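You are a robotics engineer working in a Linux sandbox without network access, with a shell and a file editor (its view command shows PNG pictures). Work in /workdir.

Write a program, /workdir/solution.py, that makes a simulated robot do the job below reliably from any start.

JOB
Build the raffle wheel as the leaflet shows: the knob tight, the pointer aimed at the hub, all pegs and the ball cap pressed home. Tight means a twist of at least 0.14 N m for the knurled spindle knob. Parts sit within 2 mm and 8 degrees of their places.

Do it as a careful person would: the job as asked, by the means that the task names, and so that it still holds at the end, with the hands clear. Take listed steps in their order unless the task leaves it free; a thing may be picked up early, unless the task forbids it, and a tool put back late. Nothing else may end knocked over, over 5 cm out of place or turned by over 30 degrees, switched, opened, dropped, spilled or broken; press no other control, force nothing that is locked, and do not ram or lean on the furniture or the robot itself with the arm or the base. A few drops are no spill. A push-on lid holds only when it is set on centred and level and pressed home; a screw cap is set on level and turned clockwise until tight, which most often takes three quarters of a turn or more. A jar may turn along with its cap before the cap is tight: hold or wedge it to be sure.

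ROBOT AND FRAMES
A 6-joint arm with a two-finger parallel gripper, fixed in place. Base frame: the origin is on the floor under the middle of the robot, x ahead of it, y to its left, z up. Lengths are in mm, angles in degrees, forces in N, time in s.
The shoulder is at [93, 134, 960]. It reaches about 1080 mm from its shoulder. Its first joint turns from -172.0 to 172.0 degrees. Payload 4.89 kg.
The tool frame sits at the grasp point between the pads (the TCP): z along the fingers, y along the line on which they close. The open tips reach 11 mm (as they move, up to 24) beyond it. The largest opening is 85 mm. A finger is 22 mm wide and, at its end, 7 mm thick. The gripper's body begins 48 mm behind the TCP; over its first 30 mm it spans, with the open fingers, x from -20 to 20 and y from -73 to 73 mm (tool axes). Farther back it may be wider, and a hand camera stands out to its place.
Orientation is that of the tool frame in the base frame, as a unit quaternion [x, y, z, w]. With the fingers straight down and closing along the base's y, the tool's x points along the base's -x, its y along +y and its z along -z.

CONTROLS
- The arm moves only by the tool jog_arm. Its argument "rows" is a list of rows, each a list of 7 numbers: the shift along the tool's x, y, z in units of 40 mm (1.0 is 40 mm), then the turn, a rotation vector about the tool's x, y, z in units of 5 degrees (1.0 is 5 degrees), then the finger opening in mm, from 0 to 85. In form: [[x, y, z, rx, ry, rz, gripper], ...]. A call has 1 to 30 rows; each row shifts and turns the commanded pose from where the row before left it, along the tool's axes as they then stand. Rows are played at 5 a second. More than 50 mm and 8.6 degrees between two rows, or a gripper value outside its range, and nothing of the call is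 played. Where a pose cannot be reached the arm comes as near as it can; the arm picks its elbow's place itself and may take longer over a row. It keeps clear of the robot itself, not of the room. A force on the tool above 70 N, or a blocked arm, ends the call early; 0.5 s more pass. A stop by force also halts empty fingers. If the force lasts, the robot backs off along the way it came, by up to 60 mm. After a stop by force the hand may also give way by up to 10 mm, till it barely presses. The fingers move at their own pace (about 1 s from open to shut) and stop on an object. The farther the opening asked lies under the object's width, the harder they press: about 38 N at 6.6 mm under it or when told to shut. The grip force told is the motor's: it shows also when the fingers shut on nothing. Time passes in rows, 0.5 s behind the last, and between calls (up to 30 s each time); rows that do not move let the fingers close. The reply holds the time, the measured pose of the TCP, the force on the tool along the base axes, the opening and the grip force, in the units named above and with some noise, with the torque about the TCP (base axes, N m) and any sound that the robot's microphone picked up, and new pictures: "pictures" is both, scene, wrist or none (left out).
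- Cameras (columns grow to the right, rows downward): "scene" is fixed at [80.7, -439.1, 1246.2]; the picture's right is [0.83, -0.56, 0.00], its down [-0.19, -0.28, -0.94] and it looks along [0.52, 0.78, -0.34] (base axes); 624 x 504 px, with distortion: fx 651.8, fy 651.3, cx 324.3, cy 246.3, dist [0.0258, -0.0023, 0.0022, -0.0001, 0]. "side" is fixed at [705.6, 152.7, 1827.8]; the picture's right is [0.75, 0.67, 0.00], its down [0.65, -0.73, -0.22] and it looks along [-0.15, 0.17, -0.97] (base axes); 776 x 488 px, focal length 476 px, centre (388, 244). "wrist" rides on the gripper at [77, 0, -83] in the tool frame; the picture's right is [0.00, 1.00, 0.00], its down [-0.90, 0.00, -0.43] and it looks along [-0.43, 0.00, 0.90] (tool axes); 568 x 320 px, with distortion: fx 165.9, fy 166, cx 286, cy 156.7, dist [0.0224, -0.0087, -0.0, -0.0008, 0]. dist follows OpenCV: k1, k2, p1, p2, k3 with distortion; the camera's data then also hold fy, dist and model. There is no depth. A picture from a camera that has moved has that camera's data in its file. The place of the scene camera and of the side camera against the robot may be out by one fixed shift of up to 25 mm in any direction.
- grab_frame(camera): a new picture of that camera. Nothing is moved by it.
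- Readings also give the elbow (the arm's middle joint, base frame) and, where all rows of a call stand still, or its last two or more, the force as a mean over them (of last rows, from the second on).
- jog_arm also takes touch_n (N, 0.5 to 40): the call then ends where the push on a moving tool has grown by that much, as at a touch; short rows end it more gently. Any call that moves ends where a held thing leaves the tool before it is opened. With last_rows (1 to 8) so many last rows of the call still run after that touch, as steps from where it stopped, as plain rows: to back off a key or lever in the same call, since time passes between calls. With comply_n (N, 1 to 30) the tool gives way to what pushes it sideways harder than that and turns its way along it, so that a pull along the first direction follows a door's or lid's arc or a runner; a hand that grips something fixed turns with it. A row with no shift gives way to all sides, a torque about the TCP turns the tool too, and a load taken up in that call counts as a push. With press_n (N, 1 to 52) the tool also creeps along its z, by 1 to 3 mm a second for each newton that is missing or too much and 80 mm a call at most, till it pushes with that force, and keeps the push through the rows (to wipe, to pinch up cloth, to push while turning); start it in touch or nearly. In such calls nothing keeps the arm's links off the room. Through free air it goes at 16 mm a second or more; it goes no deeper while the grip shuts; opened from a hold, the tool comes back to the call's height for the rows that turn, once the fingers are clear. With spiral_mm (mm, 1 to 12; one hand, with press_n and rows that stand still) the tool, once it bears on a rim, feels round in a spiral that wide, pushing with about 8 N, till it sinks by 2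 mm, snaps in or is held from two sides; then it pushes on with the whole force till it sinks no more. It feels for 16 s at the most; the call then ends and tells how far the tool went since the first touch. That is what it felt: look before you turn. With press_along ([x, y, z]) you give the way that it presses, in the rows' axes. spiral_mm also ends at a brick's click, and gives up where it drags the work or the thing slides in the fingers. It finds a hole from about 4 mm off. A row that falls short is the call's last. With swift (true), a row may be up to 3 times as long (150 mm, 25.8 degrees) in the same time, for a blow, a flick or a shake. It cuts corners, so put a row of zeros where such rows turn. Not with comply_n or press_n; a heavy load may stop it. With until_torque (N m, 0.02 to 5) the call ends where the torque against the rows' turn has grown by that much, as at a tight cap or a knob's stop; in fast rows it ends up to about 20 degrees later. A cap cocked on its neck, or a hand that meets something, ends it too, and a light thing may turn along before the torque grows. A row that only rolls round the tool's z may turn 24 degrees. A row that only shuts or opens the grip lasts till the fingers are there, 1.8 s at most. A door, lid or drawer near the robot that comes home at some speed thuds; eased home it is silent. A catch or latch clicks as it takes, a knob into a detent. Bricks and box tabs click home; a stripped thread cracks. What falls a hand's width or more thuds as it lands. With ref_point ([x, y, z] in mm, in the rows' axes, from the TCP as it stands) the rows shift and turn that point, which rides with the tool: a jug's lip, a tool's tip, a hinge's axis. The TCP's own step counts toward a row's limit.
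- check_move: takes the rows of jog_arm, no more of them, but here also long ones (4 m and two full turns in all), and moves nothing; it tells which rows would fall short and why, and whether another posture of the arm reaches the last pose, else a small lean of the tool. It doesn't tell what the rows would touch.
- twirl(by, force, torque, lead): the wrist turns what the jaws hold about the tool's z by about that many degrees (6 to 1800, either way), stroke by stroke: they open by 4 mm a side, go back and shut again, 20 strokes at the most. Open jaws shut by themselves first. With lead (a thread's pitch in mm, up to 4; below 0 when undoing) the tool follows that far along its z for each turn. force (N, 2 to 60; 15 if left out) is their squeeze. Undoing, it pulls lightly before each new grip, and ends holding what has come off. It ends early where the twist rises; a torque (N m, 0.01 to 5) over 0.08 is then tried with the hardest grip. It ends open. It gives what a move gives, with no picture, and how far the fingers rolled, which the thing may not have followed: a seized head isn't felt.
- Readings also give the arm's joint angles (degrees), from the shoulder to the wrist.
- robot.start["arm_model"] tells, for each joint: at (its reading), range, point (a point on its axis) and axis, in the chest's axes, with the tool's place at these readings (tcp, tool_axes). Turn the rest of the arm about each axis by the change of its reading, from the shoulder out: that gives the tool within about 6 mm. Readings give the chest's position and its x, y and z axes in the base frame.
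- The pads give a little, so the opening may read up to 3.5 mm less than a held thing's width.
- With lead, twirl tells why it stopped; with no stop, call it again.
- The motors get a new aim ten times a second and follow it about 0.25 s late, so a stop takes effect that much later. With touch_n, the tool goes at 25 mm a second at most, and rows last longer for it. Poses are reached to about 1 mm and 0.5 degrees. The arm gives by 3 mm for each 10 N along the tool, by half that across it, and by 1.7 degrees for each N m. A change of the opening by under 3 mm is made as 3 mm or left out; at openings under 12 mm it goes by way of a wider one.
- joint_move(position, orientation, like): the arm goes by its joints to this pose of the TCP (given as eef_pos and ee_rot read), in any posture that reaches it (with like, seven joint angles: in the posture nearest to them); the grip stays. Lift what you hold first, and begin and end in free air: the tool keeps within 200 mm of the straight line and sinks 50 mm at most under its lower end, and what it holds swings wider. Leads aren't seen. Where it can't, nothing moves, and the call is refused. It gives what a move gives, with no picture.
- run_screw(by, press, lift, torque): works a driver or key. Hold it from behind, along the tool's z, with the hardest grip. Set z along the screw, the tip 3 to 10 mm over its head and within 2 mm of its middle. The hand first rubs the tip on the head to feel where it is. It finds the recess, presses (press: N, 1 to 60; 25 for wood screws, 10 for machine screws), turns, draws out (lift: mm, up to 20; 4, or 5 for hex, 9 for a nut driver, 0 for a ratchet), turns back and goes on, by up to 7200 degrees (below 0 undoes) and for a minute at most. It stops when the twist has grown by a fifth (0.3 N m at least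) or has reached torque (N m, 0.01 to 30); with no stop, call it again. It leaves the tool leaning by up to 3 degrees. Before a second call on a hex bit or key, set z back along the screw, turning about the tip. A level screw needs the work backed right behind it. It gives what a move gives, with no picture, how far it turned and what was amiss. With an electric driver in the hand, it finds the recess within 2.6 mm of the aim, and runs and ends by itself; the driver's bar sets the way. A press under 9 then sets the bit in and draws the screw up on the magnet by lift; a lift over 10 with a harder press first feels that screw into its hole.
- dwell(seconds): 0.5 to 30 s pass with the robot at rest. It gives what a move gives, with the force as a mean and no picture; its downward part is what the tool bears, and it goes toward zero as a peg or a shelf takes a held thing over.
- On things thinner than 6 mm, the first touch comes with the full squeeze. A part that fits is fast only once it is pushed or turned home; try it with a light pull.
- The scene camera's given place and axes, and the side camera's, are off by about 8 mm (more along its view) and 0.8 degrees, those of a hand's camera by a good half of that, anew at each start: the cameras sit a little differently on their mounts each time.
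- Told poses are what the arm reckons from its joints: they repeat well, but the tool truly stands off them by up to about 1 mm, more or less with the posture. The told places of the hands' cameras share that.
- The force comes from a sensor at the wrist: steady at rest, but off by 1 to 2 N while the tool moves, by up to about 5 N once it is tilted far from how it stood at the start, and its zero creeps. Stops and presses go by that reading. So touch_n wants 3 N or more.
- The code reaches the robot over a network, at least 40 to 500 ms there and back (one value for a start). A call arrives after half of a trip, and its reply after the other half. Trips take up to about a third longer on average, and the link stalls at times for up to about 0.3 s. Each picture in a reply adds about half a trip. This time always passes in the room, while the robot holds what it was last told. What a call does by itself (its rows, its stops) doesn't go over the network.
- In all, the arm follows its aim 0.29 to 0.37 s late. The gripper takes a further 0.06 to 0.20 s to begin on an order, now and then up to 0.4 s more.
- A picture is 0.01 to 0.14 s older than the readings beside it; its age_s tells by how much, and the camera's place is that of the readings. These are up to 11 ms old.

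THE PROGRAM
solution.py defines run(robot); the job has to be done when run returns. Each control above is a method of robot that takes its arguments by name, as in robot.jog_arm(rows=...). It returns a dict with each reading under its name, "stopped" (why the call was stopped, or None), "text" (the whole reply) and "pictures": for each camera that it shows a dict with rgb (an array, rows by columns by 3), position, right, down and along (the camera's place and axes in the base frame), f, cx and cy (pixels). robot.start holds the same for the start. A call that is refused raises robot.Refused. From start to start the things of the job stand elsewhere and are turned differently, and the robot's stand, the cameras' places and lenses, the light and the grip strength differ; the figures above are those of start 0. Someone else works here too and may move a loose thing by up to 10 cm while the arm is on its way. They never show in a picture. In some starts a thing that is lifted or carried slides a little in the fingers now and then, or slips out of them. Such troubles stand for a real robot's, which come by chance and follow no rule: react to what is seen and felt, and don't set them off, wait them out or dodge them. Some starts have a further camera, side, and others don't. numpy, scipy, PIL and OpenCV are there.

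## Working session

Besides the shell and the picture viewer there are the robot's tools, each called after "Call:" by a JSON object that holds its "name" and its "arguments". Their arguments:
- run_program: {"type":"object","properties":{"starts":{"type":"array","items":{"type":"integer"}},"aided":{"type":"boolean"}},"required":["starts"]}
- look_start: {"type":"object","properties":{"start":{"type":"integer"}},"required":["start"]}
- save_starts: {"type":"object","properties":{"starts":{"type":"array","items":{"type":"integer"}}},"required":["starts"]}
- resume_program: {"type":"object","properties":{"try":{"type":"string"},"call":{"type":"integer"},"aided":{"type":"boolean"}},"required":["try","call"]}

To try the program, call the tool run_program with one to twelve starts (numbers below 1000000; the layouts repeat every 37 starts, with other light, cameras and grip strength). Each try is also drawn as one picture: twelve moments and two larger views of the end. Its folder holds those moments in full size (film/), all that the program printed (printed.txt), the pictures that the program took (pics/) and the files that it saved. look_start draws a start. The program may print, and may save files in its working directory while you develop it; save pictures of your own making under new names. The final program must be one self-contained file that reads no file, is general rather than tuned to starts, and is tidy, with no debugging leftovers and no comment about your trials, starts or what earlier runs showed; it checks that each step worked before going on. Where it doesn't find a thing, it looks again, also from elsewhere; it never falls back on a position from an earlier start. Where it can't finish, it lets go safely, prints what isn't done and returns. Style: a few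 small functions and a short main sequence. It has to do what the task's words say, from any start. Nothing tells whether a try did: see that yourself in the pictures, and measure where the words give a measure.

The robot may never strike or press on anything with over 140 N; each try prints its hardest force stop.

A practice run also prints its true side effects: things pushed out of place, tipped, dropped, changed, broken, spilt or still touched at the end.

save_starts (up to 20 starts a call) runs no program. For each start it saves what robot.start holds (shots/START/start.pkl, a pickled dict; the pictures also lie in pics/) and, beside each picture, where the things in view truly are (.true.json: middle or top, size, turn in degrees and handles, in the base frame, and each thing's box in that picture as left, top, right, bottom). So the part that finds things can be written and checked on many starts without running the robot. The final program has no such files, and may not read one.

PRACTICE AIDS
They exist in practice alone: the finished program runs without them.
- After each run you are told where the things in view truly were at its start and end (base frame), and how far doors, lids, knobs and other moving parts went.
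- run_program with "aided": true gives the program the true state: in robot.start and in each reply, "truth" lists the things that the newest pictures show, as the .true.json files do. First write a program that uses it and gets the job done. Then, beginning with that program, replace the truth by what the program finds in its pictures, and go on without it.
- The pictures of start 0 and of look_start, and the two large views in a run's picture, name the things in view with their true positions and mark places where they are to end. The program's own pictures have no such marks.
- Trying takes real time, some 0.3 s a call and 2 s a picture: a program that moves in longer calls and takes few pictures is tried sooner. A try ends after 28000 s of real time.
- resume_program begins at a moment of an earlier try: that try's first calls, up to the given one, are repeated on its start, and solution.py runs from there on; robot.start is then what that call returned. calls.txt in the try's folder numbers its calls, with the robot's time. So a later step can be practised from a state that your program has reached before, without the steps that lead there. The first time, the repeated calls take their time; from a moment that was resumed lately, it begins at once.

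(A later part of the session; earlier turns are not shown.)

```bash
cd /workdir; wc -l src/*.py
```

```text
   89 src/a_geo.py
   90 src/b_kit.py
  120 src/c_arm.py
  149 src/d_view.py
  144 src/e_spot.py
  146 src/f_bench.py
  196 src/g_survey.py
  143 src/h_plan.py
  341 src/i_handle.py
   34 src/j_main.py
 1452 total
```

```bash
cd /workdir; cat src/j_main.py
```

```text
# ---------------------------------------------------------------- the job

def free_hand(arm, bench):
    """Lays down what the hand holds, and rises."""
    try:
        if holding(arm):
            return put_down(arm, bench, arm.taken_from)
    except Setback as setback:
        print(f"Could not lay the part down: {setback}")
    let_go(arm, bench)


def run(robot):
    arm, bench = Arm(robot), Bench()
    setbacks, surveyed = [], False
    for _ in range(100):
        steps = bench.steps_left()
        if not steps or setbacks.count(steps) >= 6:
            break
        try:
            if not arm.errors.all():
                get_bearings(arm, bench, len(setbacks))
            if not surveyed:
                survey(arm, bench, len(setbacks))
                surveyed = True
            else:
                advance(arm, bench, steps[0])
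        except (Setback, robot.Refused) as setback:
            print(f"Setback: {setback}")
            dbg("SETBACK", setback)
            setbacks, surveyed = setbacks + [steps], False
            free_hand(arm, bench)
    arm.shift(UP * 60)
    print(f"Not done: {', '.join(bench.steps_left())}" if bench.steps_left() else "The raffle wheel is built.")
```

```bash
cd /workdir; cat src/i_handle.py
```

```text
# ---------------------------------------------------------------- picking up and laying down

def hide_others(bench, view, thing):
    """Masks what stands higher than a thing's foot and nearer to the camera, or on it."""
    eye = view.pose[:3, 3]
    for other in bench.things:
        if other.on is thing or other not in (thing, thing.on) and norm(other.middle - eye) < norm(thing.middle - eye):
            for solid in other.solids:
                if solid[:, 2].max() > thing.solids[0][:, 2].max() - 3:
                    view.hide(solid)
    return view


def measure(bench, views, thing, freedom=RESTING):
    views = [hide_others(bench, view, thing) for view in views]
    return surest(fit(views, thing, reaches, freedom) for reaches in (NEAR, FAR))


def refresh(bench, views, thing, freedom=RESTING):
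    """Measures a thing anew where it was last seen."""
    found = measure(bench, views, thing, freedom)
    dbg("  refresh", thing.kind, found.score, found.middle - thing.middle, turn_between(thing.pose, found.pose))
    if min(found.score, fit(views[-1:], found, ()).score + 0.1) < 0.4:
        raise Setback(f"the {thing.kind} is not where it was")
    bench.move(thing, found.pose @ inv(thing.pose))


def lower(arm, tool, force, stride):
    """Goes straight down to a pose, ending early at a touch; returns how far above the pose the tool is."""
    arm.glide(raised(tool, arm.pose[2, 3] - tool[2, 3] - 1.5), tool, stride=stride, touch_n=force)
    return arm.pose[2, 3] - tool[2, 3]


def reach_for(arm, bench, part, plan):
    """Brings the open fingers round a part, measuring its place on the way; beside a flat one they touch down."""
    arm.opening, views = widest_opening(bench.relief(without=part), part.pose @ plan.grip, plan.width), []
    turn = 20 if part.lying or part.kind in SYMMETRY else FIXED
    for height, play in ((70, FIXED), (25, 0.5)):
        travel(arm, bench, raised(part.pose @ plan.grip, height), settle=0 if views else 6)
        views.append(arm.look())
        refresh(bench, views, part, (20, 20, play, FIXED, FIXED, turn))
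    tool, hand = part.pose @ plan.grip, hand_points(arm.opening)
    gap = carry(tool, hand)[:, 2].min() - part.foot
    depth = gap + 4 if gap < 4 else 0
    if lower(arm, raised(tool, 5), 6, 5) > 2 or lower(arm, raised(tool, -depth), 4, 1.3) > depth + 2:
        raise Setback(f"the fingers met something on their way to the {part.kind}")
    if depth and arm.reply["stopped"]:
        dbg("  touched", carry(arm.pose, hand)[:, 2].min() - part.foot, part.foot - bench.table)
        part.pose = raised(part.pose, np.clip(carry(arm.pose, hand)[:, 2].min() - part.foot, -1.5, 1.5))
        refresh(bench, views, part, (20, 20, FIXED, FIXED, FIXED, turn))


def holding(arm):
    return arm.held is not None and abs(arm.reply["width"] - arm.held_width) < 4


def check_hold(arm):
    if not holding(arm):
        raise Setback(f"the {arm.held.kind} is not in the fingers")


def take_hold(arm, bench, part, plan):
    reach_for(arm, bench, part, plan)
    arm.fingers(0)
    arm.held = Thing(part.kind, pose(turn=turn_between(arm.pose, part.pose @ plan.grip) * (0, 1, 0)) @ inv(plan.grip))
    arm.held.pose[::2, 3] = (inv(arm.pose) @ part.pose)[::2, 3]  # across the pads the fingers centre and square it
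    arm.taken_from, arm.held_width = part.pose, plan.width
    dbg("  grip", arm.reply["width"], arm.reply["force"], (arm.pose - part.pose @ plan.grip)[:3, 3])
    check_hold(arm)


def pick_up(arm, bench, part, plan):
    take_hold(arm, bench, part, plan)
    bench.things.remove(part)
    if part.foot < bench.table + 3:
        bench.vacated.append(part.middle)
    if not arm.shift(UP * 16, stride=5, touch_n=18):
        raise Setback(f"the {part.kind} did not come along")


def let_go(arm, bench, placed=None):
    """Opens and rises; placed is the part as it now rests."""
    arm.fingers(max(widest_opening(bench.relief(), arm.pose, arm.held_width), arm.opening))
    arm.held = None
    bench.things += [placed] if placed else []
    arm.shift(UP * 8, UP * 30, stride=12)


def put_down(arm, bench, rest):
    tool = rest @ inv(arm.held.pose)
    travel(arm, bench, raised(tool, 14), settle=6)
    lower(arm, raised(tool, -1), 5, 2)
    check_hold(arm)
    bench.vacated = [place for place in bench.vacated if norm(place - rest[:3, 3]) > 50]
    let_go(arm, bench, Thing(arm.held.kind, rest))


def nudge(arm, bench, part):
    stroke = best_nudge(bench, part)
    dbg(" nudge", stroke and (stroke[0][:3, 3], stroke[-1][:3, 3], stroke[0][:3, 0]))
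    if stroke:
        arm.opening = 0
        travel(arm, bench, raised(stroke[0], 25), settle=6)
        if lower(arm, stroke[0], 5, 3) < 2:
            arm.glide(stroke[-1], stride=2, touch_n=6)
        arm.shift(UP * 40, stride=10)


# ---------------------------------------------------------------- building in

def look_past_load(arm):
    """Notes whether the part has slid in the fingers, and returns the picture with the part masked."""
    check_hold(arm)
    view = arm.look()
    from_hand = copy(view)
    from_hand.pose = inv(arm.pose) @ view.pose
    play, least = ((1.5, FIXED, 1.5, FIXED, FIXED, FIXED), 2.2) if arm.held.kind in SAG else ((1.5, FIXED, 1.5, FIXED, 3, FIXED), 1.2)
    found = surest(fit([from_hand], arm.held, reaches, play) for reaches in (NEAR, FAR))
    before, after = (from_hand.project(np.vstack(thing.solids)) for thing in (arm.held, found))
    dbg("  in hand", fit([from_hand], arm.held, ()).score, found.score, norm(after - before, axis=1).mean(), found.middle - arm.held.middle, turn_between(np.eye(4), found.pose @ inv(arm.held.pose))[1])
    if norm(after - before, axis=1).mean() > least and found.score > max(fit([from_hand], arm.held, ()).score + 0.1, 0.4):
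        dbg("  SLID")
        arm.held = found
    for solid in arm.held.solids:
        view.hide(carry(arm.pose, solid))
    return view


def vantage(arm, bench, tool, point):
    """A tool pose shifted sideways to where the camera looks most steeply on a point, past hand and load."""
    view = look_past_load(arm)
    shifts = level_grid((0, 0, 0), 200, 20).reshape(-1, 3)
    marks = carry(arm.pose @ inv(tool), point + circle(12, 0) - shifts[:, None])
    hidden = 1 - sample(view.clear, view.project(marks)).mean(1)
    aslant = norm((tool @ inv(arm.pose) @ view.pose)[:2, 3] + shifts[:, :2] - point[:2], axis=1)
    tools = [pose(shift) @ tool for shift in shifts]
    cost = bench.relief(wary=True).cost(tools, arm.reply["width"], 20, arm.held)[0]
    return tools[np.argmin(cost + 3000 * hidden + aslant + 0.3 * norm(shifts, axis=1))]


def fit_pin(view, base, kind):
    shifts = level_grid((0, 0, 0), 1.5, 1.5).reshape(-1, 3)
    return surest(fit([view], Thing(kind, pose(shift) @ base.pose), NEAR, SLIDING) for shift in shifts)


def find_pin(bench, view, kind):
    """Measures the base by its outline, and more finely by the top of the spindle or the post."""
    base = bench.one("base")
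    seen = measure(bench, [deepcopy(view)], base)
    pin = surest(fit_pin(view, start, kind) for start in (base, seen))
    dbg("  pin", pin.score, (pin.pose - base.pose)[:3, 3], "base", seen.score, (seen.pose - base.pose)[:3, 3])
    if seen.score < 0.4 and pin.score < 0.53:
        raise Setback("the base is not where it was")
    bench.move(base, (pin if pin.score > 0.35 else seen).pose @ inv(base.pose))


def line_up(arm, bench, holder, seat):
    """Measures the seat and holds the part just over it; returns the tool's pose for the part at home."""
    pin = PINS.get(arm.held.kind)
    entry = SOLIDS[pin][-1][:, 2].max() - seat[2, 3] if pin else SHANK  # how far up the part meets its seat

    def tool():
        return holder.pose @ seat @ inv(arm.held.pose)

    home = (holder.pose @ seat)[:3, 3]
    travel(arm, bench, vantage(arm, bench, raised(tool(), bench.table + 95 - home[2]), home + UP * entry), settle=6)
    view = look_past_load(arm)
    if pin:
        find_pin(bench, view, pin)
    else:
        refresh(bench, [view], holder, ROCKING)
    travel(arm, bench, raised(tool(), entry + 8), settle=6, guarded=True)
    views = [view, look_past_load(arm)]
    if not pin:
        refresh(bench, views, holder, ROCKING)
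    return tool()


def slides_on(arm, tool, kind):
    """Lowers a loose part: the knob as far as its thread, a thin one only till the fingertips are nearly down."""
    end, enough = {"collar": (2, 3), "washer": (1.5, 3), "knob": (0, 10)}.get(kind, (-2, 2.2))
    for force in (5, 9):
        height = end + lower(arm, raised(tool, end), force + 3 * (kind == "wheel"), 2.5)
        dbg("   slide", force, height, arm.reply["force"])
        if height < enough:
            return True
    return False


def press(arm, tool, limit, deepest):
    """Goes down step by step till the part snaps in or resists; returns how far it sank under load."""
    unloaded, heights, push = arm.reply["force"][2], [], 0
    while push < limit and arm.pose[2, 3] > tool[2, 3] + deepest and "snap" not in arm.heard and len(heights) < 25:
        if not arm.shift(-UP * np.clip((limit + 1 - push) / 4, 1.1, 2.5)):
            break
        push = arm.reply["force"][2] - unloaded
        heights += [arm.pose[2, 3]] * bool(heights or push > 2.5)
        dbg("   press", limit, arm.pose[2, 3] - tool[2, 3], push, arm.heard)
    return np.ptp(heights or [0])


def sinks_in(arm, tool, kind):
    """Tries a peg or the cap with a push that cannot slide it in the fingers; if it enters, it is pushed on."""
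    force, doubt, beyond = (22, 4.5, 1) if arm.held else (48, 2.5, 3)
    if press(arm, tool, 8, -1) < 1.5 and arm.pose[2, 3] - tool[2, 3] > SHANK - SAG[kind] - doubt:
        return False
    press(arm, tool, force, -SAG[kind] - beyond)
    return True


def press_home(arm, bench, part):
    """Presses on a part's top with the shut fingertips."""
    top = carry(part.pose, UP * SOLIDS[part.kind][-1][:, 2].max())
    choices = list(product(range(0, 360, 30), (0, 15)))
    tools = [hand_pose(top, yaw, lean) @ pose(-UP * fingertip(0)) for yaw, lean in choices]
    cost, joints = bench.relief(without=part).cost(tools, 0, 50)
    cost += [9 * lean for _, lean in choices] + 0.2 * np.nan_to_num(np.abs(joints - arm.joints).max(1))
    arm.opening, tool = 0, tools[cost.argmin()]
    travel(arm, bench, raised(tool, 10), settle=6, guarded=True)
    sinks_in(arm, tool, part.kind)
    arm.shift(UP * 40, stride=10)
    if "snap" not in arm.heard:
        raise Setback(f"the {part.kind} did not snap home")


def tighten(arm, home):
    """Screws the knob down till it is tight; should it bind on the way, it is taken off again."""
    for _ in range(6):
        arm.reply = arm.robot.twirl(by=720, force=15, torque=0.2, lead=1.25)
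        height = (arm.pose @ arm.held.pose - home)[2, 3]
        dbg("   twirl", arm.reply["stopped"], height)
        if "torque asked" in str(arm.reply["stopped"]):
            if height < 3.5:
                return
            arm.reply = arm.robot.twirl(by=-1800, force=30, lead=-1.25)
            break
    raise Setback("the knob did not get tight")


def likeliest_offset(expected, misses, scale):
    """Where the seat most likely is, along and across the hand, given the offsets at which the part caught."""
    offsets = level_grid(expected, 3 * scale, 0.2 * scale).reshape(-1, 3)
    odds = np.exp(-norm((offsets - expected) / (1.5, 1.1, 1) / scale, axis=1) ** 2)
    for miss in misses:
        odds *= 1 - 0.9 * np.exp(-norm((offsets - miss) / scale, axis=1) ** 2)
    return offsets[odds.argmax()]


def feel_home(arm, bench, holder, seat):
    """Takes the held part home; where it catches, it is lifted off and tried a little to the side."""
    kind, misses = arm.held.kind, []
    goes_home, scale = (sinks_in, 1) if kind in SAG else (slides_on, 0.7)
    for _ in range(10):
        tool = line_up(arm, bench, holder, seat)
        above, axes = arm.pose[2, 3] - tool[2, 3], level(yaw=heading(tool[:, 1]) - 90)[:3, :3]
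        expected = arm.offsets.setdefault((kind, round(tool[2, 0] / 0.4)), np.zeros(3))
        aim = pose(axes @ likeliest_offset(expected, misses, scale)) @ tool
        for drop in (3, 4.7, 6.5):  # each step corrects the side error that the last one left
            arm.glide(raised(aim, above - drop), stride=2)
        offset = ((arm.pose - tool) @ arm.held.pose)[:3, 3] @ axes * (1, 1, 0)
        dbg("   aimed", ((arm.pose - aim) @ arm.held.pose)[:3, 3])
        arm.heard = ""
        is_home = goes_home(arm, aim, kind)
        dbg("   try", offset[0], offset[1], is_home, ((arm.pose - aim) @ arm.held.pose)[:3, 3], arm.reply["force"])
        check_hold(arm)
        if is_home:
            expected += (offset - expected) / (2 if misses else 4)
            return
        misses.append(offset)
        arm.shift(UP * (tool[2, 3] + above - arm.pose[2, 3]), stride=6)
    raise Setback(f"the {kind} did not go home")


def confirm(arm, bench, part):
    """Looks whether a loose-fitting part sits on its pin, as the base may have been shifted at the last moment."""
    view, base = arm.look(), bench.one("base")
    seen, pin = fit([view], part), fit_pin(view, base, PINS[part.kind])
    under = pin if pin.score > 0.5 else fit([hide_others(bench, view, base)], base)
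    dbg("  confirm", seen.score, pin.score, under.score, (seen.pose - under.pose @ pose(SEATS[part.kind]))[:3, 3], turn_between(part.pose, seen.pose)[2])
    if min(seen.score, under.score) < 0.3 or apart(seen.pose, under.pose @ pose(SEATS[part.kind])) > 6:
        raise Setback(f"the {part.kind} was not seen in its place")


def build_in(arm, bench, holder, seat):
    """Fits the held part; it counts as built in only once that has been felt, heard or seen."""
    feel_home(arm, bench, holder, seat)
    part = Thing(arm.held.kind, holder.pose @ seat)
    if part.kind == "knob":
        tighten(arm, part.pose)
    let_go(arm, bench, part)
    if part.kind in SAG and "snap" not in arm.heard:
        press_home(arm, bench, part)
    if part.kind not in ("knob", *SAG):
        confirm(arm, bench, part)
    part.on = holder


def make_room_for_pointer(arm, bench):
    """Turns the wheel by a peg, if need be, till the pointer's tongue fits between two pegs."""
    base, wheel = bench.one("base"), bench.one("wheel")
    for _ in range(3):
        refresh(bench, [look_at(arm, bench, wheel.middle)], wheel, ROCKING)
        error = wrap(heading(base.pose[:, 0]) - heading(wheel.pose[:, 0]), 30)
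        dbg("  wheel off by", error)
        if abs(error) < 7:
            return
        motion = about(wheel.middle, np.r_[0, 0, 0, 0, 0, error])
        peg = min(bench.all("peg"), key=lambda peg: abs(norm(peg.middle - SHOULDER) - 600))
        plan = best_grip(arm, bench.relief(without=peg), peg, motion @ peg.pose[None])
        if plan.cost < np.inf:
            reach_for(arm, bench, peg, plan)
            arm.fingers(plan.width + 2)
            arm.follow([motion @ arm.pose], 1.5, touch_n=8)
            arm.shift(UP * 40, stride=6)
            bench.move(wheel, motion)
    raise Setback("a peg stands in the pointer's way")


def advance(arm, bench, kind):
    """Builds in one part of a kind, or lays it where it can be gripped for that. Stray pegs come first."""
    if kind == "pointer":
        make_room_for_pointer(arm, bench)
    holder, seats = homes(bench, kind)
    loose = [part for part in bench.all(kind) if not part.built_in]
    for part in sorted(loose, key=lambda part: (part.on is not None, part.foot < bench.table + 10, -part.score)):
        plan = best_delivery(arm, bench.relief(without=part), part, holder.pose @ seats)
        dbg(kind, part.middle, part.lying, "cost", plan.cost)
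        if plan.cost < np.inf:
            pick_up(arm, bench, part, plan)
            return build_in(arm, bench, holder, inv(holder.pose) @ plan.goal)
        plan = best_stopover(arm, bench, part, holder.pose @ seats)
        dbg(" stopover", plan.cost)
        if plan.cost < np.inf:
            pick_up(arm, bench, part, plan)
            return put_down(arm, bench, plan.goal)
    if not loose:
        raise Setback(f"no {kind} was found")
    nudge(arm, bench, CHANCE.choice(loose))
    raise Setback(f"there was no room to grip the {kind}")
```

```bash
cd /workdir; cat src/h_plan.py; diff dev/src_018b/h_plan.py src/h_plan.py | head -70
```

```text
# ---------------------------------------------------------------- choosing a grip

SLACKS = (12, 8, 5)  # by how much the open fingers are wider than the part, as far as there is room
LEANS = (-55, -45, -30, -15, 0, 15, 30, 45, 55)
CHANCE = np.random.default_rng(0)  # so that a second attempt differs from the first


@dataclass
class Hold:
    penalty: float
    along: float  # the point on the part's axis
    room: float  # how far below that point the fingers reach
    width: float
    yaws: np.ndarray
    leans: tuple = LEANS
    inset: float = None  # of that point from the pads' edge, if not as far as from their tip


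@dataclass
class Plan:
    cost: float = np.inf
    grip: np.ndarray = None  # the tool's pose in the part's frame
    width: float = 0.0
    goal: np.ndarray = None  # where the part is taken


def cheapest(plans):
    return min(plans, key=lambda plan: plan.cost, default=Plan())


def symmetry(kind):
    """The turns about its axis that leave a part as good as it was."""
    return [level(yaw=yaw) for yaw in range(0, 360, SYMMETRY.get(kind, 15))]


def holds(part):
    """Ways to hold a part. Where there is no room beside a lying one, it is pinched end to end."""
    along, room, width, _ = GRIPS[part.kind]
    if not part.lying:
        yaws = heading(part.pose[:, 0]) + np.arange(0, 360, {"pointer": 180, "pillar": 90}.get(part.kind, 15))
        return [Hold(0, along, room, width, yaws)]
    yaws, radius = heading(part.pose[:, 2]) + np.array([0, 180]), width / 2 - 1.2
    room, length = min(room, radius), SOLIDS[part.kind][-1][:, 2].max()
    across = [Hold(100 * (1 - share), share * along, room, width, yaws) for share in (1, 0.75, 0.45)]
    endwise = Hold(80, length / 2, room, length, yaws + 90)
    by_the_edge = [replace(hold, penalty=hold.penalty + 30, leans=(-15, -4, 4, 15), inset=4.5) for hold in (across[0], endwise)]
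    by_the_tips = Hold(200, along, radius, width, yaws, (-45, 45), np.sqrt(2) * radius - 3.5)
    return [*across, endwise, *by_the_edge, by_the_tips]


def grasps(part, hold, lean):
    """Tool poses that hold a part in the lowest corner of the pads."""
    sin, cos = abs(np.sin(np.radians(lean))), np.cos(np.radians(lean))
    inset = hold.inset or min(PAD, hold.room / (2 * sin + 1e-9))
    in_pad = np.array([np.sign(lean) * (PAD - inset), 0, fingertip(hold.width) - (hold.room - inset * sin) / cos])
    return np.array([hand_pose(carry(part.pose, UP * hold.along), yaw, lean) @ pose(-in_pad) for yaw in hold.yaws])


def awkwardness(relief, kind, width, tools):
    """Besides being cramped, a tool pose is awkward when it leans otherwise than suits the kind of part."""
    cost, joints = relief.cost(tools, width + min(SLACKS), 70)
    cost += 70 * np.abs(tools[:, 2, 0] + np.sin(np.radians(GRIPS[kind][3]))) + CHANCE.uniform(0, 6, len(tools))
    cost -= 120 * (kind in PINS) * tools[:, 2, 0].clip(max=0)  # a lowered camera sees the pins badly
    return cost, np.nan_to_num(joints)


def best_grip(arm, relief, part, goals, upright=False):
    """The easiest way to take a part to any of the goals."""
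    best = Plan()
    for hold, lean in ((hold, lean) for hold in holds(part) for lean in ([0] if upright else hold.leans)):
        if hold.penalty > best.cost:
            continue
        tools = grasps(part, hold, lean)
        costs, joints = awkwardness(relief, part.kind, hold.width, tools)
        costs += hold.penalty + 0.1 * np.abs(joints - arm.joints).max(1)
        for pick in np.argsort(costs)[:2]:
            grip = inv(part.pose) @ tools[pick]
            ends = goals @ grip
            usable = (ends[:, 2, 2] < -0.45) & (np.abs(ends[:, 2, 1]) < 0.1)
            if costs[pick] < best.cost and usable.any():
                totals, end_joints = awkwardness(relief, part.kind, hold.width, ends[usable])
                totals = 1.5 * totals + costs[pick] + 0.1 * np.abs(end_joints - joints[pick]).max(1)
                best = cheapest([best, Plan(totals.min(), grip, hold.width, goals[usable][totals.argmin()])])
    return best


def widest_opening(relief, tool, width):
    """The opening that leaves as much room outside the fingers as between them and the part."""
    free = [slack for slack in SLACKS[:-1] if relief.depth(carry(tool, hand_points(width + slack)), slack // 2) < 0]
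    return width + max(free, default=SLACKS[-1])


def homes(bench, kind):
    """What a kind is fitted to, and the poses on that in which it is home."""
    if kind != "peg":
        return bench.one("base"), pose(SEATS[kind]) @ symmetry(kind)
    wheel = bench.one("wheel")
    seats = [pose(hole - SHANK * UP) for hole in WHEEL_HOLES]
    empty = [seat for seat in seats if all(apart(peg.pose, wheel.pose @ seat) > 20 for peg in bench.all(kind) if peg.on is wheel)]
    return wheel, np.vstack([seat @ symmetry(kind) for seat in empty])


def best_delivery(arm, relief, part, goals):
    """The easiest way straight home; only a peg is taken there from lying, and the knob is held for turning."""
    return best_grip(arm, relief, part, goals, part.kind == "knob") if part.kind == "peg" or part.pose[2, 2] > 0.9 else Plan()


def best_stopover(arm, bench, part, goals):
    """The easiest way to lay a part, where something lay before, so that it can be taken on from there.

    A toppled part is stood up; one that is upside down is first laid on its side.
    """
    relief, best = bench.relief(without=part), Plan()
    upside_down = part.pose[2, 2] < -0.7
    for place, yaw in product([part.middle, *bench.vacated], range(0, 360, 45)):
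        rest = at_rest(part.kind, np.r_[place[:2], bench.table], yaw, 90 if upside_down or part.kind == "peg" else 0)
        if relief.depth(np.vstack(rest.solids), 12) < 1:
            onward = 0 if upside_down else best_delivery(arm, relief, rest, goals).cost
            if onward < best.cost:
                plan = best_grip(arm, relief, part, rest.pose @ symmetry(part.kind))
                best = cheapest([best, replace(plan, cost=plan.cost + onward)])
    return best


def best_nudge(bench, part):
    """The stroke of the shut fingertips that pushes a part to where it has most room, but not towards the table's edge."""
    relief, points, best, least = bench.relief(without=part), np.vstack(part.solids), None, np.inf
    occupied = np.vstack([thing.solids[0] for thing in bench.things] + bench.leaflet + bench.vacated)
    on_table = cv2.convexHull(occupied[:, :2].astype(np.float32))
    surroundings = np.vstack([circle(1, 0) * radius for radius in (0, 15, 30, 60)])
    for course, aside, turn, lean in product(range(0, 360, 15), (0, -6, 6), range(0, 360, 90), (0, -30)):
        way, across = level(yaw=course)[:3, :2].T
        behind = part.middle + aside * across - way * (((part.middle - points) @ way).max() + PAD + 5)
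        tool = hand_pose(behind, course + turn, lean) @ pose(-UP * fingertip(0))
        tool = raised(tool, part.foot + 2.5 - carry(tool, hand_points(0))[:, 2].min())
        stroke, end = [pose(way * run) @ tool for run in (0, 15, 30, 45)], part.middle + 38 * way
        crowding = (relief.height(end + surroundings, 6) > part.foot + 3).mean()
        cost = relief.cost(stroke, 0, 50)[0].max() + 800 * crowding + 3 * abs(aside) - lean + CHANCE.uniform(0, 20)
        if cost < least and cv2.pointPolygonTest(on_table, end[:2], False) > 0:
            best, least = stroke, cost
    return best


16c16
<     inset: float = PAD  # of that point from the pads' edge, at most
---
>     inset: float = None  # of that point from the pads' edge, if not as far as from their tip
37c37
<     """Ways to hold a part. Where there is no room beside a lying one, it is pinched end to end, even askew."""
---
>     """Ways to hold a part. Where there is no room beside a lying one, it is pinched end to end."""
42,43c42,43
<     yaws, room = heading(part.pose[:, 2]) + np.array([0, 180]), min(room, width / 2 - 1.2)
<     length = SOLIDS[part.kind][-1][:, 2].max()
---
>     yaws, radius = heading(part.pose[:, 2]) + np.array([0, 180]), width / 2 - 1.2
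>     room, length = min(room, radius), SOLIDS[part.kind][-1][:, 2].max()
46,49c46,48
<     askew = [replace(endwise, penalty=80 + 3 * skew, yaws=np.r_[yaws + 90 - skew, yaws + 90 + skew]) for skew in (15, 30)]
<     by_the_edge = [replace(hold, penalty=hold.penalty + 30, leans=(-15, -4, 4, 15), inset=4.5)
<                    for hold in (across[0], endwise, askew[0])]
<     return [*across, endwise, *askew, *by_the_edge]
---
>     by_the_edge = [replace(hold, penalty=hold.penalty + 30, leans=(-15, -4, 4, 15), inset=4.5) for hold in (across[0], endwise)]
>     by_the_tips = Hold(200, along, radius, width, yaws, (-45, 45), np.sqrt(2) * radius - 3.5)
>     return [*across, endwise, *by_the_edge, by_the_tips]
55c54
<     inset = min(hold.inset, hold.room / (2 * sin + 1e-9))
---
>     inset = hold.inset or min(PAD, hold.room / (2 * sin + 1e-9))
122a122,140
>     return best
> 
> 
> def best_nudge(bench, part):
>     """The stroke of the shut fingertips that pushes a part to where it has most room, but not towards the table's edge."""
>     relief, points, best, least = bench.relief(without=part), np.vstack(part.solids), None, np.inf
>     occupied = np.vstack([thing.solids[0] for thing in bench.things] + bench.leaflet + bench.vacated)
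>     on_table = cv2.convexHull(occupied[:, :2].astype(np.float32))
>     surroundings = np.vstack([circle(1, 0) * radius for radius in (0, 15, 30, 60)])
>     for course, aside, turn, lean in product(range(0, 360, 15), (0, -6, 6), range(0, 360, 90), (0, -30)):
>         way, across = level(yaw=course)[:3, :2].T
>         behind = part.middle + aside * across - way * (((part.middle - points) @ way).max() + PAD + 5)
>         tool = hand_pose(behind, course + turn, lean) @ pose(-UP * fingertip(0))
>         tool = raised(tool, part.foot + 2.5 - carry(tool, hand_points(0))[:, 2].min())
>         stroke, end = [pose(way * run) @ tool for run in (0, 15, 30, 45)], part.middle + 38 * way
>         crowding = (relief.height(end + surroundings, 6) > part.foot + 3).mean()
>         cost = relief.cost(stroke, 0, 50)[0].max() + 800 * crowding + 3 * abs(aside) - lean + CHANCE.uniform(0, 20)
>         if cost < least and cv2.pointPolygonTest(on_table, end[:2], False) > 0:
>             best, least = stroke, cost
```

```bash
cd /workdir; cat src/c_arm.py src/b_kit.py
```

```text
# ---------------------------------------------------------------- the arm

SHOULDER = np.array([60.0, 0.0, 960.0])  # on the first joint's axis
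UPPER_ARM, FOREARM, SIDESTEP, WRIST, HAND = 425.0, 392.0, 134.0, 100.0, 242.1
JOINT_RANGE = np.array([[-166, -10, 10, -60, 20, -167], [166, 108, 160, 268, 160, 167]])
PAD = 11  # half a finger's width


def forward(joints):
    q1, q2, q3, q4, q5, q6 = np.radians(joints)
    out, side = np.array([np.cos(q1), np.sin(q1), 0]), np.array([-np.sin(q1), np.cos(q1), 0])
    upper, fore, link = (np.sin(a) * out + np.cos(a) * UP for a in (q2, q2 + q3, q2 + q3 - q4 + np.pi / 2))
    z = np.sin(q5) * np.cross(side, link) + np.cos(q5) * side
    x = np.sin(q6) * np.cross(link, z) - np.cos(q6) * link
    place = SHOULDER + UPPER_ARM * upper + FOREARM * fore + SIDESTEP * side + WRIST * link + HAND * z
    return np.vstack([np.column_stack([x, np.cross(z, x), z, place]), (0, 0, 0, 1)])


def postures(tools):
    """For an array of tool poses: the joint angles (nan where out of reach) and points along wrist and forearm."""
    x, z = tools[:, :3, 0], tools[:, :3, 2]
    wrist = tools[:, :3, 3] - HAND * z - SHOULDER
    with np.errstate(invalid="ignore"):
        q1 = np.arctan2(wrist[:, 1], wrist[:, 0]) - np.arcsin(SIDESTEP / norm(wrist[:, :2], axis=1))
        out = np.column_stack([np.cos(q1), np.sin(q1), 0 * q1])
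        side = np.cross(UP, out)
        pitch = np.arctan2(-(z * out).sum(1), -z[:, 2])
        link = np.cos(pitch)[:, None] * out - np.sin(pitch)[:, None] * UP
        end = wrist - WRIST * link - SIDESTEP * side
        q3 = np.arccos(((end ** 2).sum(1) - UPPER_ARM ** 2 - FOREARM ** 2) / (2 * UPPER_ARM * FOREARM))
    q2 = np.arctan2((end * out).sum(1), end[:, 2]) - np.arctan2(FOREARM * np.sin(q3), UPPER_ARM + FOREARM * np.cos(q3))
    q6 = np.arctan2((x * np.cross(link, z)).sum(1), -(x * link).sum(1))
    joints = np.degrees(np.column_stack([q1, q2, q3, q2 + q3 - pitch, np.arccos((z * side).sum(1)), q6]))
    within = ((joints > JOINT_RANGE[0]) & (joints < JOINT_RANGE[1])).all(1) & ((wrist * out).sum(1) > 120)
    joints[~within] = np.nan
    elbow = UPPER_ARM * (np.sin(q2)[:, None] * out + np.cos(q2)[:, None] * UP)
    links = [wrist + 60 * z, wrist - 20 * z, wrist - WRIST * link, end + 60 * side, end, 0.7 * end + 0.3 * elbow]
    return joints, np.nan_to_num(np.stack(links, 1)) + SHOULDER


def fingertip(opening):
    """How far the fingers reach beyond the grasp point."""
    return np.interp(opening, (14, 30, 45, 60, 85), (24.5, 24.0, 22.2, 18.8, 11.3))


def hand_boxes(opening):
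    """Fingers, body and camera as (x, y, z) ranges in the tool frame."""
    gap, tip = opening / 2, fingertip(opening)
    finger = [((-PAD, PAD), (gap, gap + 7.5), (tip - 38, tip)), ((-7.5, 7.5), (gap + 2, gap + 12), (tip - 10, tip - 5)),
              ((-7.5, 7.5), (gap + 2, gap + 15), (tip - 19, tip - 10)), ((-14, 14), (gap + 2, gap + 15), (tip - 45, tip - 19)),
              ((-20, 20), (gap + 2, gap + 30), (tip - 62, tip - 42)), ((-20, 20), (4 + gap / 2, 62 + gap / 4), (-78, tip - 62))]
    mirrored = [(x, (-y[1], -y[0]), z) for x, y, z in finger]
    body = [((-40, 40), (-42, 42), (-150, -72)), ((-60, -35), (-30, 30), (-120, -70)), ((40, 101), (-19, 19), (-113, -75))]
    return finger + mirrored + body


def trued(joints, errors):
    """The small motion that takes a told pose to the real one, given the zero errors of four joints."""
    return forward(joints + np.r_[0, errors[6:], 0]) @ inv(forward(joints))


class Arm:
    def __init__(self, robot):
        self.robot, self.reply = robot, robot.start
        self.mount = inv(self.told) @ View(robot.start["pictures"]["wrist"]).pose  # the camera in the tool frame
        self.errors = np.zeros(10)  # of the camera's mount (shift, turn) and of four joints' zeros
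        self.opening, self.heard = 85.0, ""
        self.held = None  # a Thing, with its pose in the tool frame
        self.held_width, self.taken_from = 0.0, None
        self.offsets = {}  # for each kind and lean: how far off their aim the parts went home

    @property
    def joints(self):
        return np.delete(self.reply["joint angles"], 2)

    @property
    def told(self):
        return pose(self.reply["eef_pos"], Rotation.from_quat(self.reply["ee_rot"]).as_rotvec(degrees=True))

    @property
    def pose(self):
        return trued(self.joints, self.errors) @ self.told

    def play(self, steps, **options):
        """Plays steps (shift and turn in the tool's axes); tells whether they all ran."""
        rows = [[*(np.asarray(step) / (40, 40, 40, 5, 5, 5)).tolist(), float(self.opening)] for step in steps]
        for first in range(0, len(rows), 30):
            self.reply = self.robot.jog_arm(rows=rows[first:first + 30], **options)
            self.heard += str(self.reply.get("heard", ""))
            if self.reply["stopped"] or "out of reach" in self.reply["text"]:
                return False
        return True

    def follow(self, path, stride=45.0, **options):
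        steps, here = [], self.pose
        for goal in path:
            count = int(max(norm(goal[:3, 3] - here[:3, 3]) / stride, norm(turn_between(here, goal)) / 8.4)) + 1
            shift, turn = (goal[:3, 3] - here[:3, 3]) / count, turn_between(here, goal) / count
            for _ in range(count):
                steps.append(np.r_[shift @ here[:3, :3], turn])
                here = here @ pose(steps[-1][:3], turn)
        return self.play(steps, **options)

    def shift(self, *legs, **options):
        return self.follow([pose(total) @ self.pose for total in np.cumsum(legs, axis=0)], **options)

    def glide(self, *goals, **options):
        """Takes the load's foot or the fingertips through poses without turning, as the wrist sticks on a slight turn."""
        tip = self.held.pose[:3, 3] if self.held else UP * fingertip(self.opening)
        return self.follow([pose(carry(goal, tip) - carry(self.pose, tip)) @ self.pose for goal in goals], **options)

    def fingers(self, opening):
        self.opening = opening
        self.play([np.zeros(6)])

    def look(self):
        picture = self.robot.grab_frame(camera="wrist")["pictures"]["wrist"]
        return View(picture, self)


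# ---------------------------------------------------------------- the kit

# A thing's frame lies at its foot, on its bore, with z up as it is built in. The base's x runs from spindle to post.
BASE_TOP, DISC_TOP, POST_X, SHANK = 20.4, 11.5, 150, 9
WHEEL_HOLES = np.array([carry(level(yaw=15 + 30 * k), (98, 0, DISC_TOP)) for k in range(12)])
RACK_HOLES = np.array([(x, y, 15) for x in (-69, -23, 23, 69) for y in (-46, 0, 46)], float)
ORDER = ["collar", "wheel", "washer", "knob"] + 12 * ["peg"] + ["pillar", "pointer", "cap"]
SEATS = {"collar": (0, 0, 20.4), "wheel": (0, 0, 30.4), "washer": (0, 0, 62.4), "knob": (0, 0, 68),
         "pillar": (POST_X, 0, 20.4), "pointer": (POST_X, 0, 50.4), "cap": (POST_X, 0, 60.4)}
PINS = {kind: "post" if x else "spindle" for kind, (x, _, _) in SEATS.items()}
SAG = {"peg": 4, "cap": 0}  # the parts that snap in, and how far their seat gives way under the push
SYMMETRY = {"pointer": 360, "pillar": 90, "wheel": 30}  # the other parts are round
TILTS = {  # at which a part can come to rest, the usual one first
    "collar": (0, 90), "washer": (0,), "knob": (0, 47, 90, 180), "peg": (90, 0, 180),
    "pillar": (0, 90), "pointer": (0,), "cap": (0, 84),
}
GRIPS = {  # how high on its axis a part is held, how far below that the fingers reach, its width, and the best lean
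    "collar": (7, 6, 32, 0), "wheel": (24, 10, 40, 0), "washer": (4, 3, 30, 0), "knob": (11.5, 7, 30, 0),
    "peg": (28, 14, 12, -35), "pillar": (21, 12, 26, -5), "pointer": (7, 6, 26, 0), "cap": (14, 8, 18, -20),
}

SOLIDS = {  # convex pieces
    "base": [block(155, 125, 0, BASE_TOP, 25), lathe((5, 20), (5, 67)), lathe((4, 67), (4, 79), (3, 80)),
             block(4.8, 4.8, 20, 60, POST_X), lathe((3.6, 60), (3.6, 68)) + (POST_X, 0, 0)],
    "rack": [block(88, 65, 0, 15)],
    "collar": [lathe((16, 0), (16, 10))],
    "wheel": [lathe((110, 0), (110, DISC_TOP)), lathe((20, DISC_TOP), (20, 32))],
    "washer": [lathe((15, 0), (15, 5))],
    "knob": [lathe((9, 0), (9, 6.5)), lathe((15, 6.5), (15, 16.5), (8, 19.2), (1, 20))],
    "peg": [lathe((2.2, 0), (3, 1), (3, SHANK)), lathe((6, SHANK), (6, 24), (5.6, 31.5), (4.3, 33))],
    "pillar": [block(13, 13, 0, 30)],
    "pointer": [block(13, 13, 0, 10), np.vstack([block(0, 9.5, 0, 10, -13), block(0, 3.5, 0, 10, -36)]),
                block(11.5, 1.2, 0, 10, -47.5)],
    "cap": [lathe((7.5, 0), (7.5, 9)), lathe(*[(9 * np.cos(a), 14 + 9 * np.sin(a)) for a in np.linspace(-0.6, 1.5, 9)])],
    "fingers": [np.array([(i * x, side * y, z) for i in (1, -1) for y in (43.3, 49.4)  # wide open, in the tool frame
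                          for x, z in ((9.3, 11), (11.4, 0), (11.4, -26))]) for side in (1, -1)],
    "spindle": [lathe((5, 66.5), (4.5, 68)), lathe((3.5, 68), (3.5, 80))],  # its bright top only
    "post": [block(4.8, 4.8, 59, 59.5, POST_X), lathe((3.6, 59.5), (3.6, 69)) + (POST_X, 0, 0)],
}
MARKS = {  # lines on upper faces
    "base": [],
    "rack": [circle(3.6, z, x, y) for x, y, z in RACK_HOLES],
    "collar": [circle(6, 10)],
    "wheel": [circle(2.75, z, x, y) for x, y, z in WHEEL_HOLES]
             + [hole * [(0.35, 0.35, 1), (0.94, 0.94, 1)] for hole in WHEEL_HOLES],
    "washer": [circle(5.4, 5)],
    "pillar": [square(5.5, 5.5, 30)],
    "pointer": [square(5.5, 5.5, 10)],
    "spindle": [circle(3.3, 80)],
    "post": [circle(3.5, 69, POST_X)],
}
UNDERSIDES = {"knob": [circle(9, 0), circle(4, 0)], "cap": [circle(3.8, 0)], "pillar": [square(5.5, 5.5, 0)]}


@dataclass(eq=False)
class Thing:
    kind: str
    pose: np.ndarray
    score: float = 0.0
    on: object = None  # the Thing that it is fitted to

    @property
    def solids(self):
        sunk = self.kind == "peg" and self.on is not None
        return [carry(self.pose, solid) for solid in SOLIDS[self.kind][sunk:]]

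    @property
    def lying(self):
        return abs(self.pose[2, 2]) < 0.7

    @property
    def built_in(self):
        return self.on is not None and self.on.kind != "rack"

    @property
    def foot(self):
        return np.vstack(self.solids)[:, 2].min()

    @property
    def middle(self):
        points = np.vstack(SOLIDS[self.kind])
        return carry(self.pose, (points.min(0) + points.max(0)) / 2)


def at_rest(kind, place, yaw, tilt):
    """A thing on a level top, with its middle over a place."""
    thing = Thing(kind, level(yaw=yaw) @ pose(turn=(0, -tilt, 0)))
    return Thing(kind, pose(place - np.r_[thing.middle[:2], thing.foot]) @ thing.pose)
```

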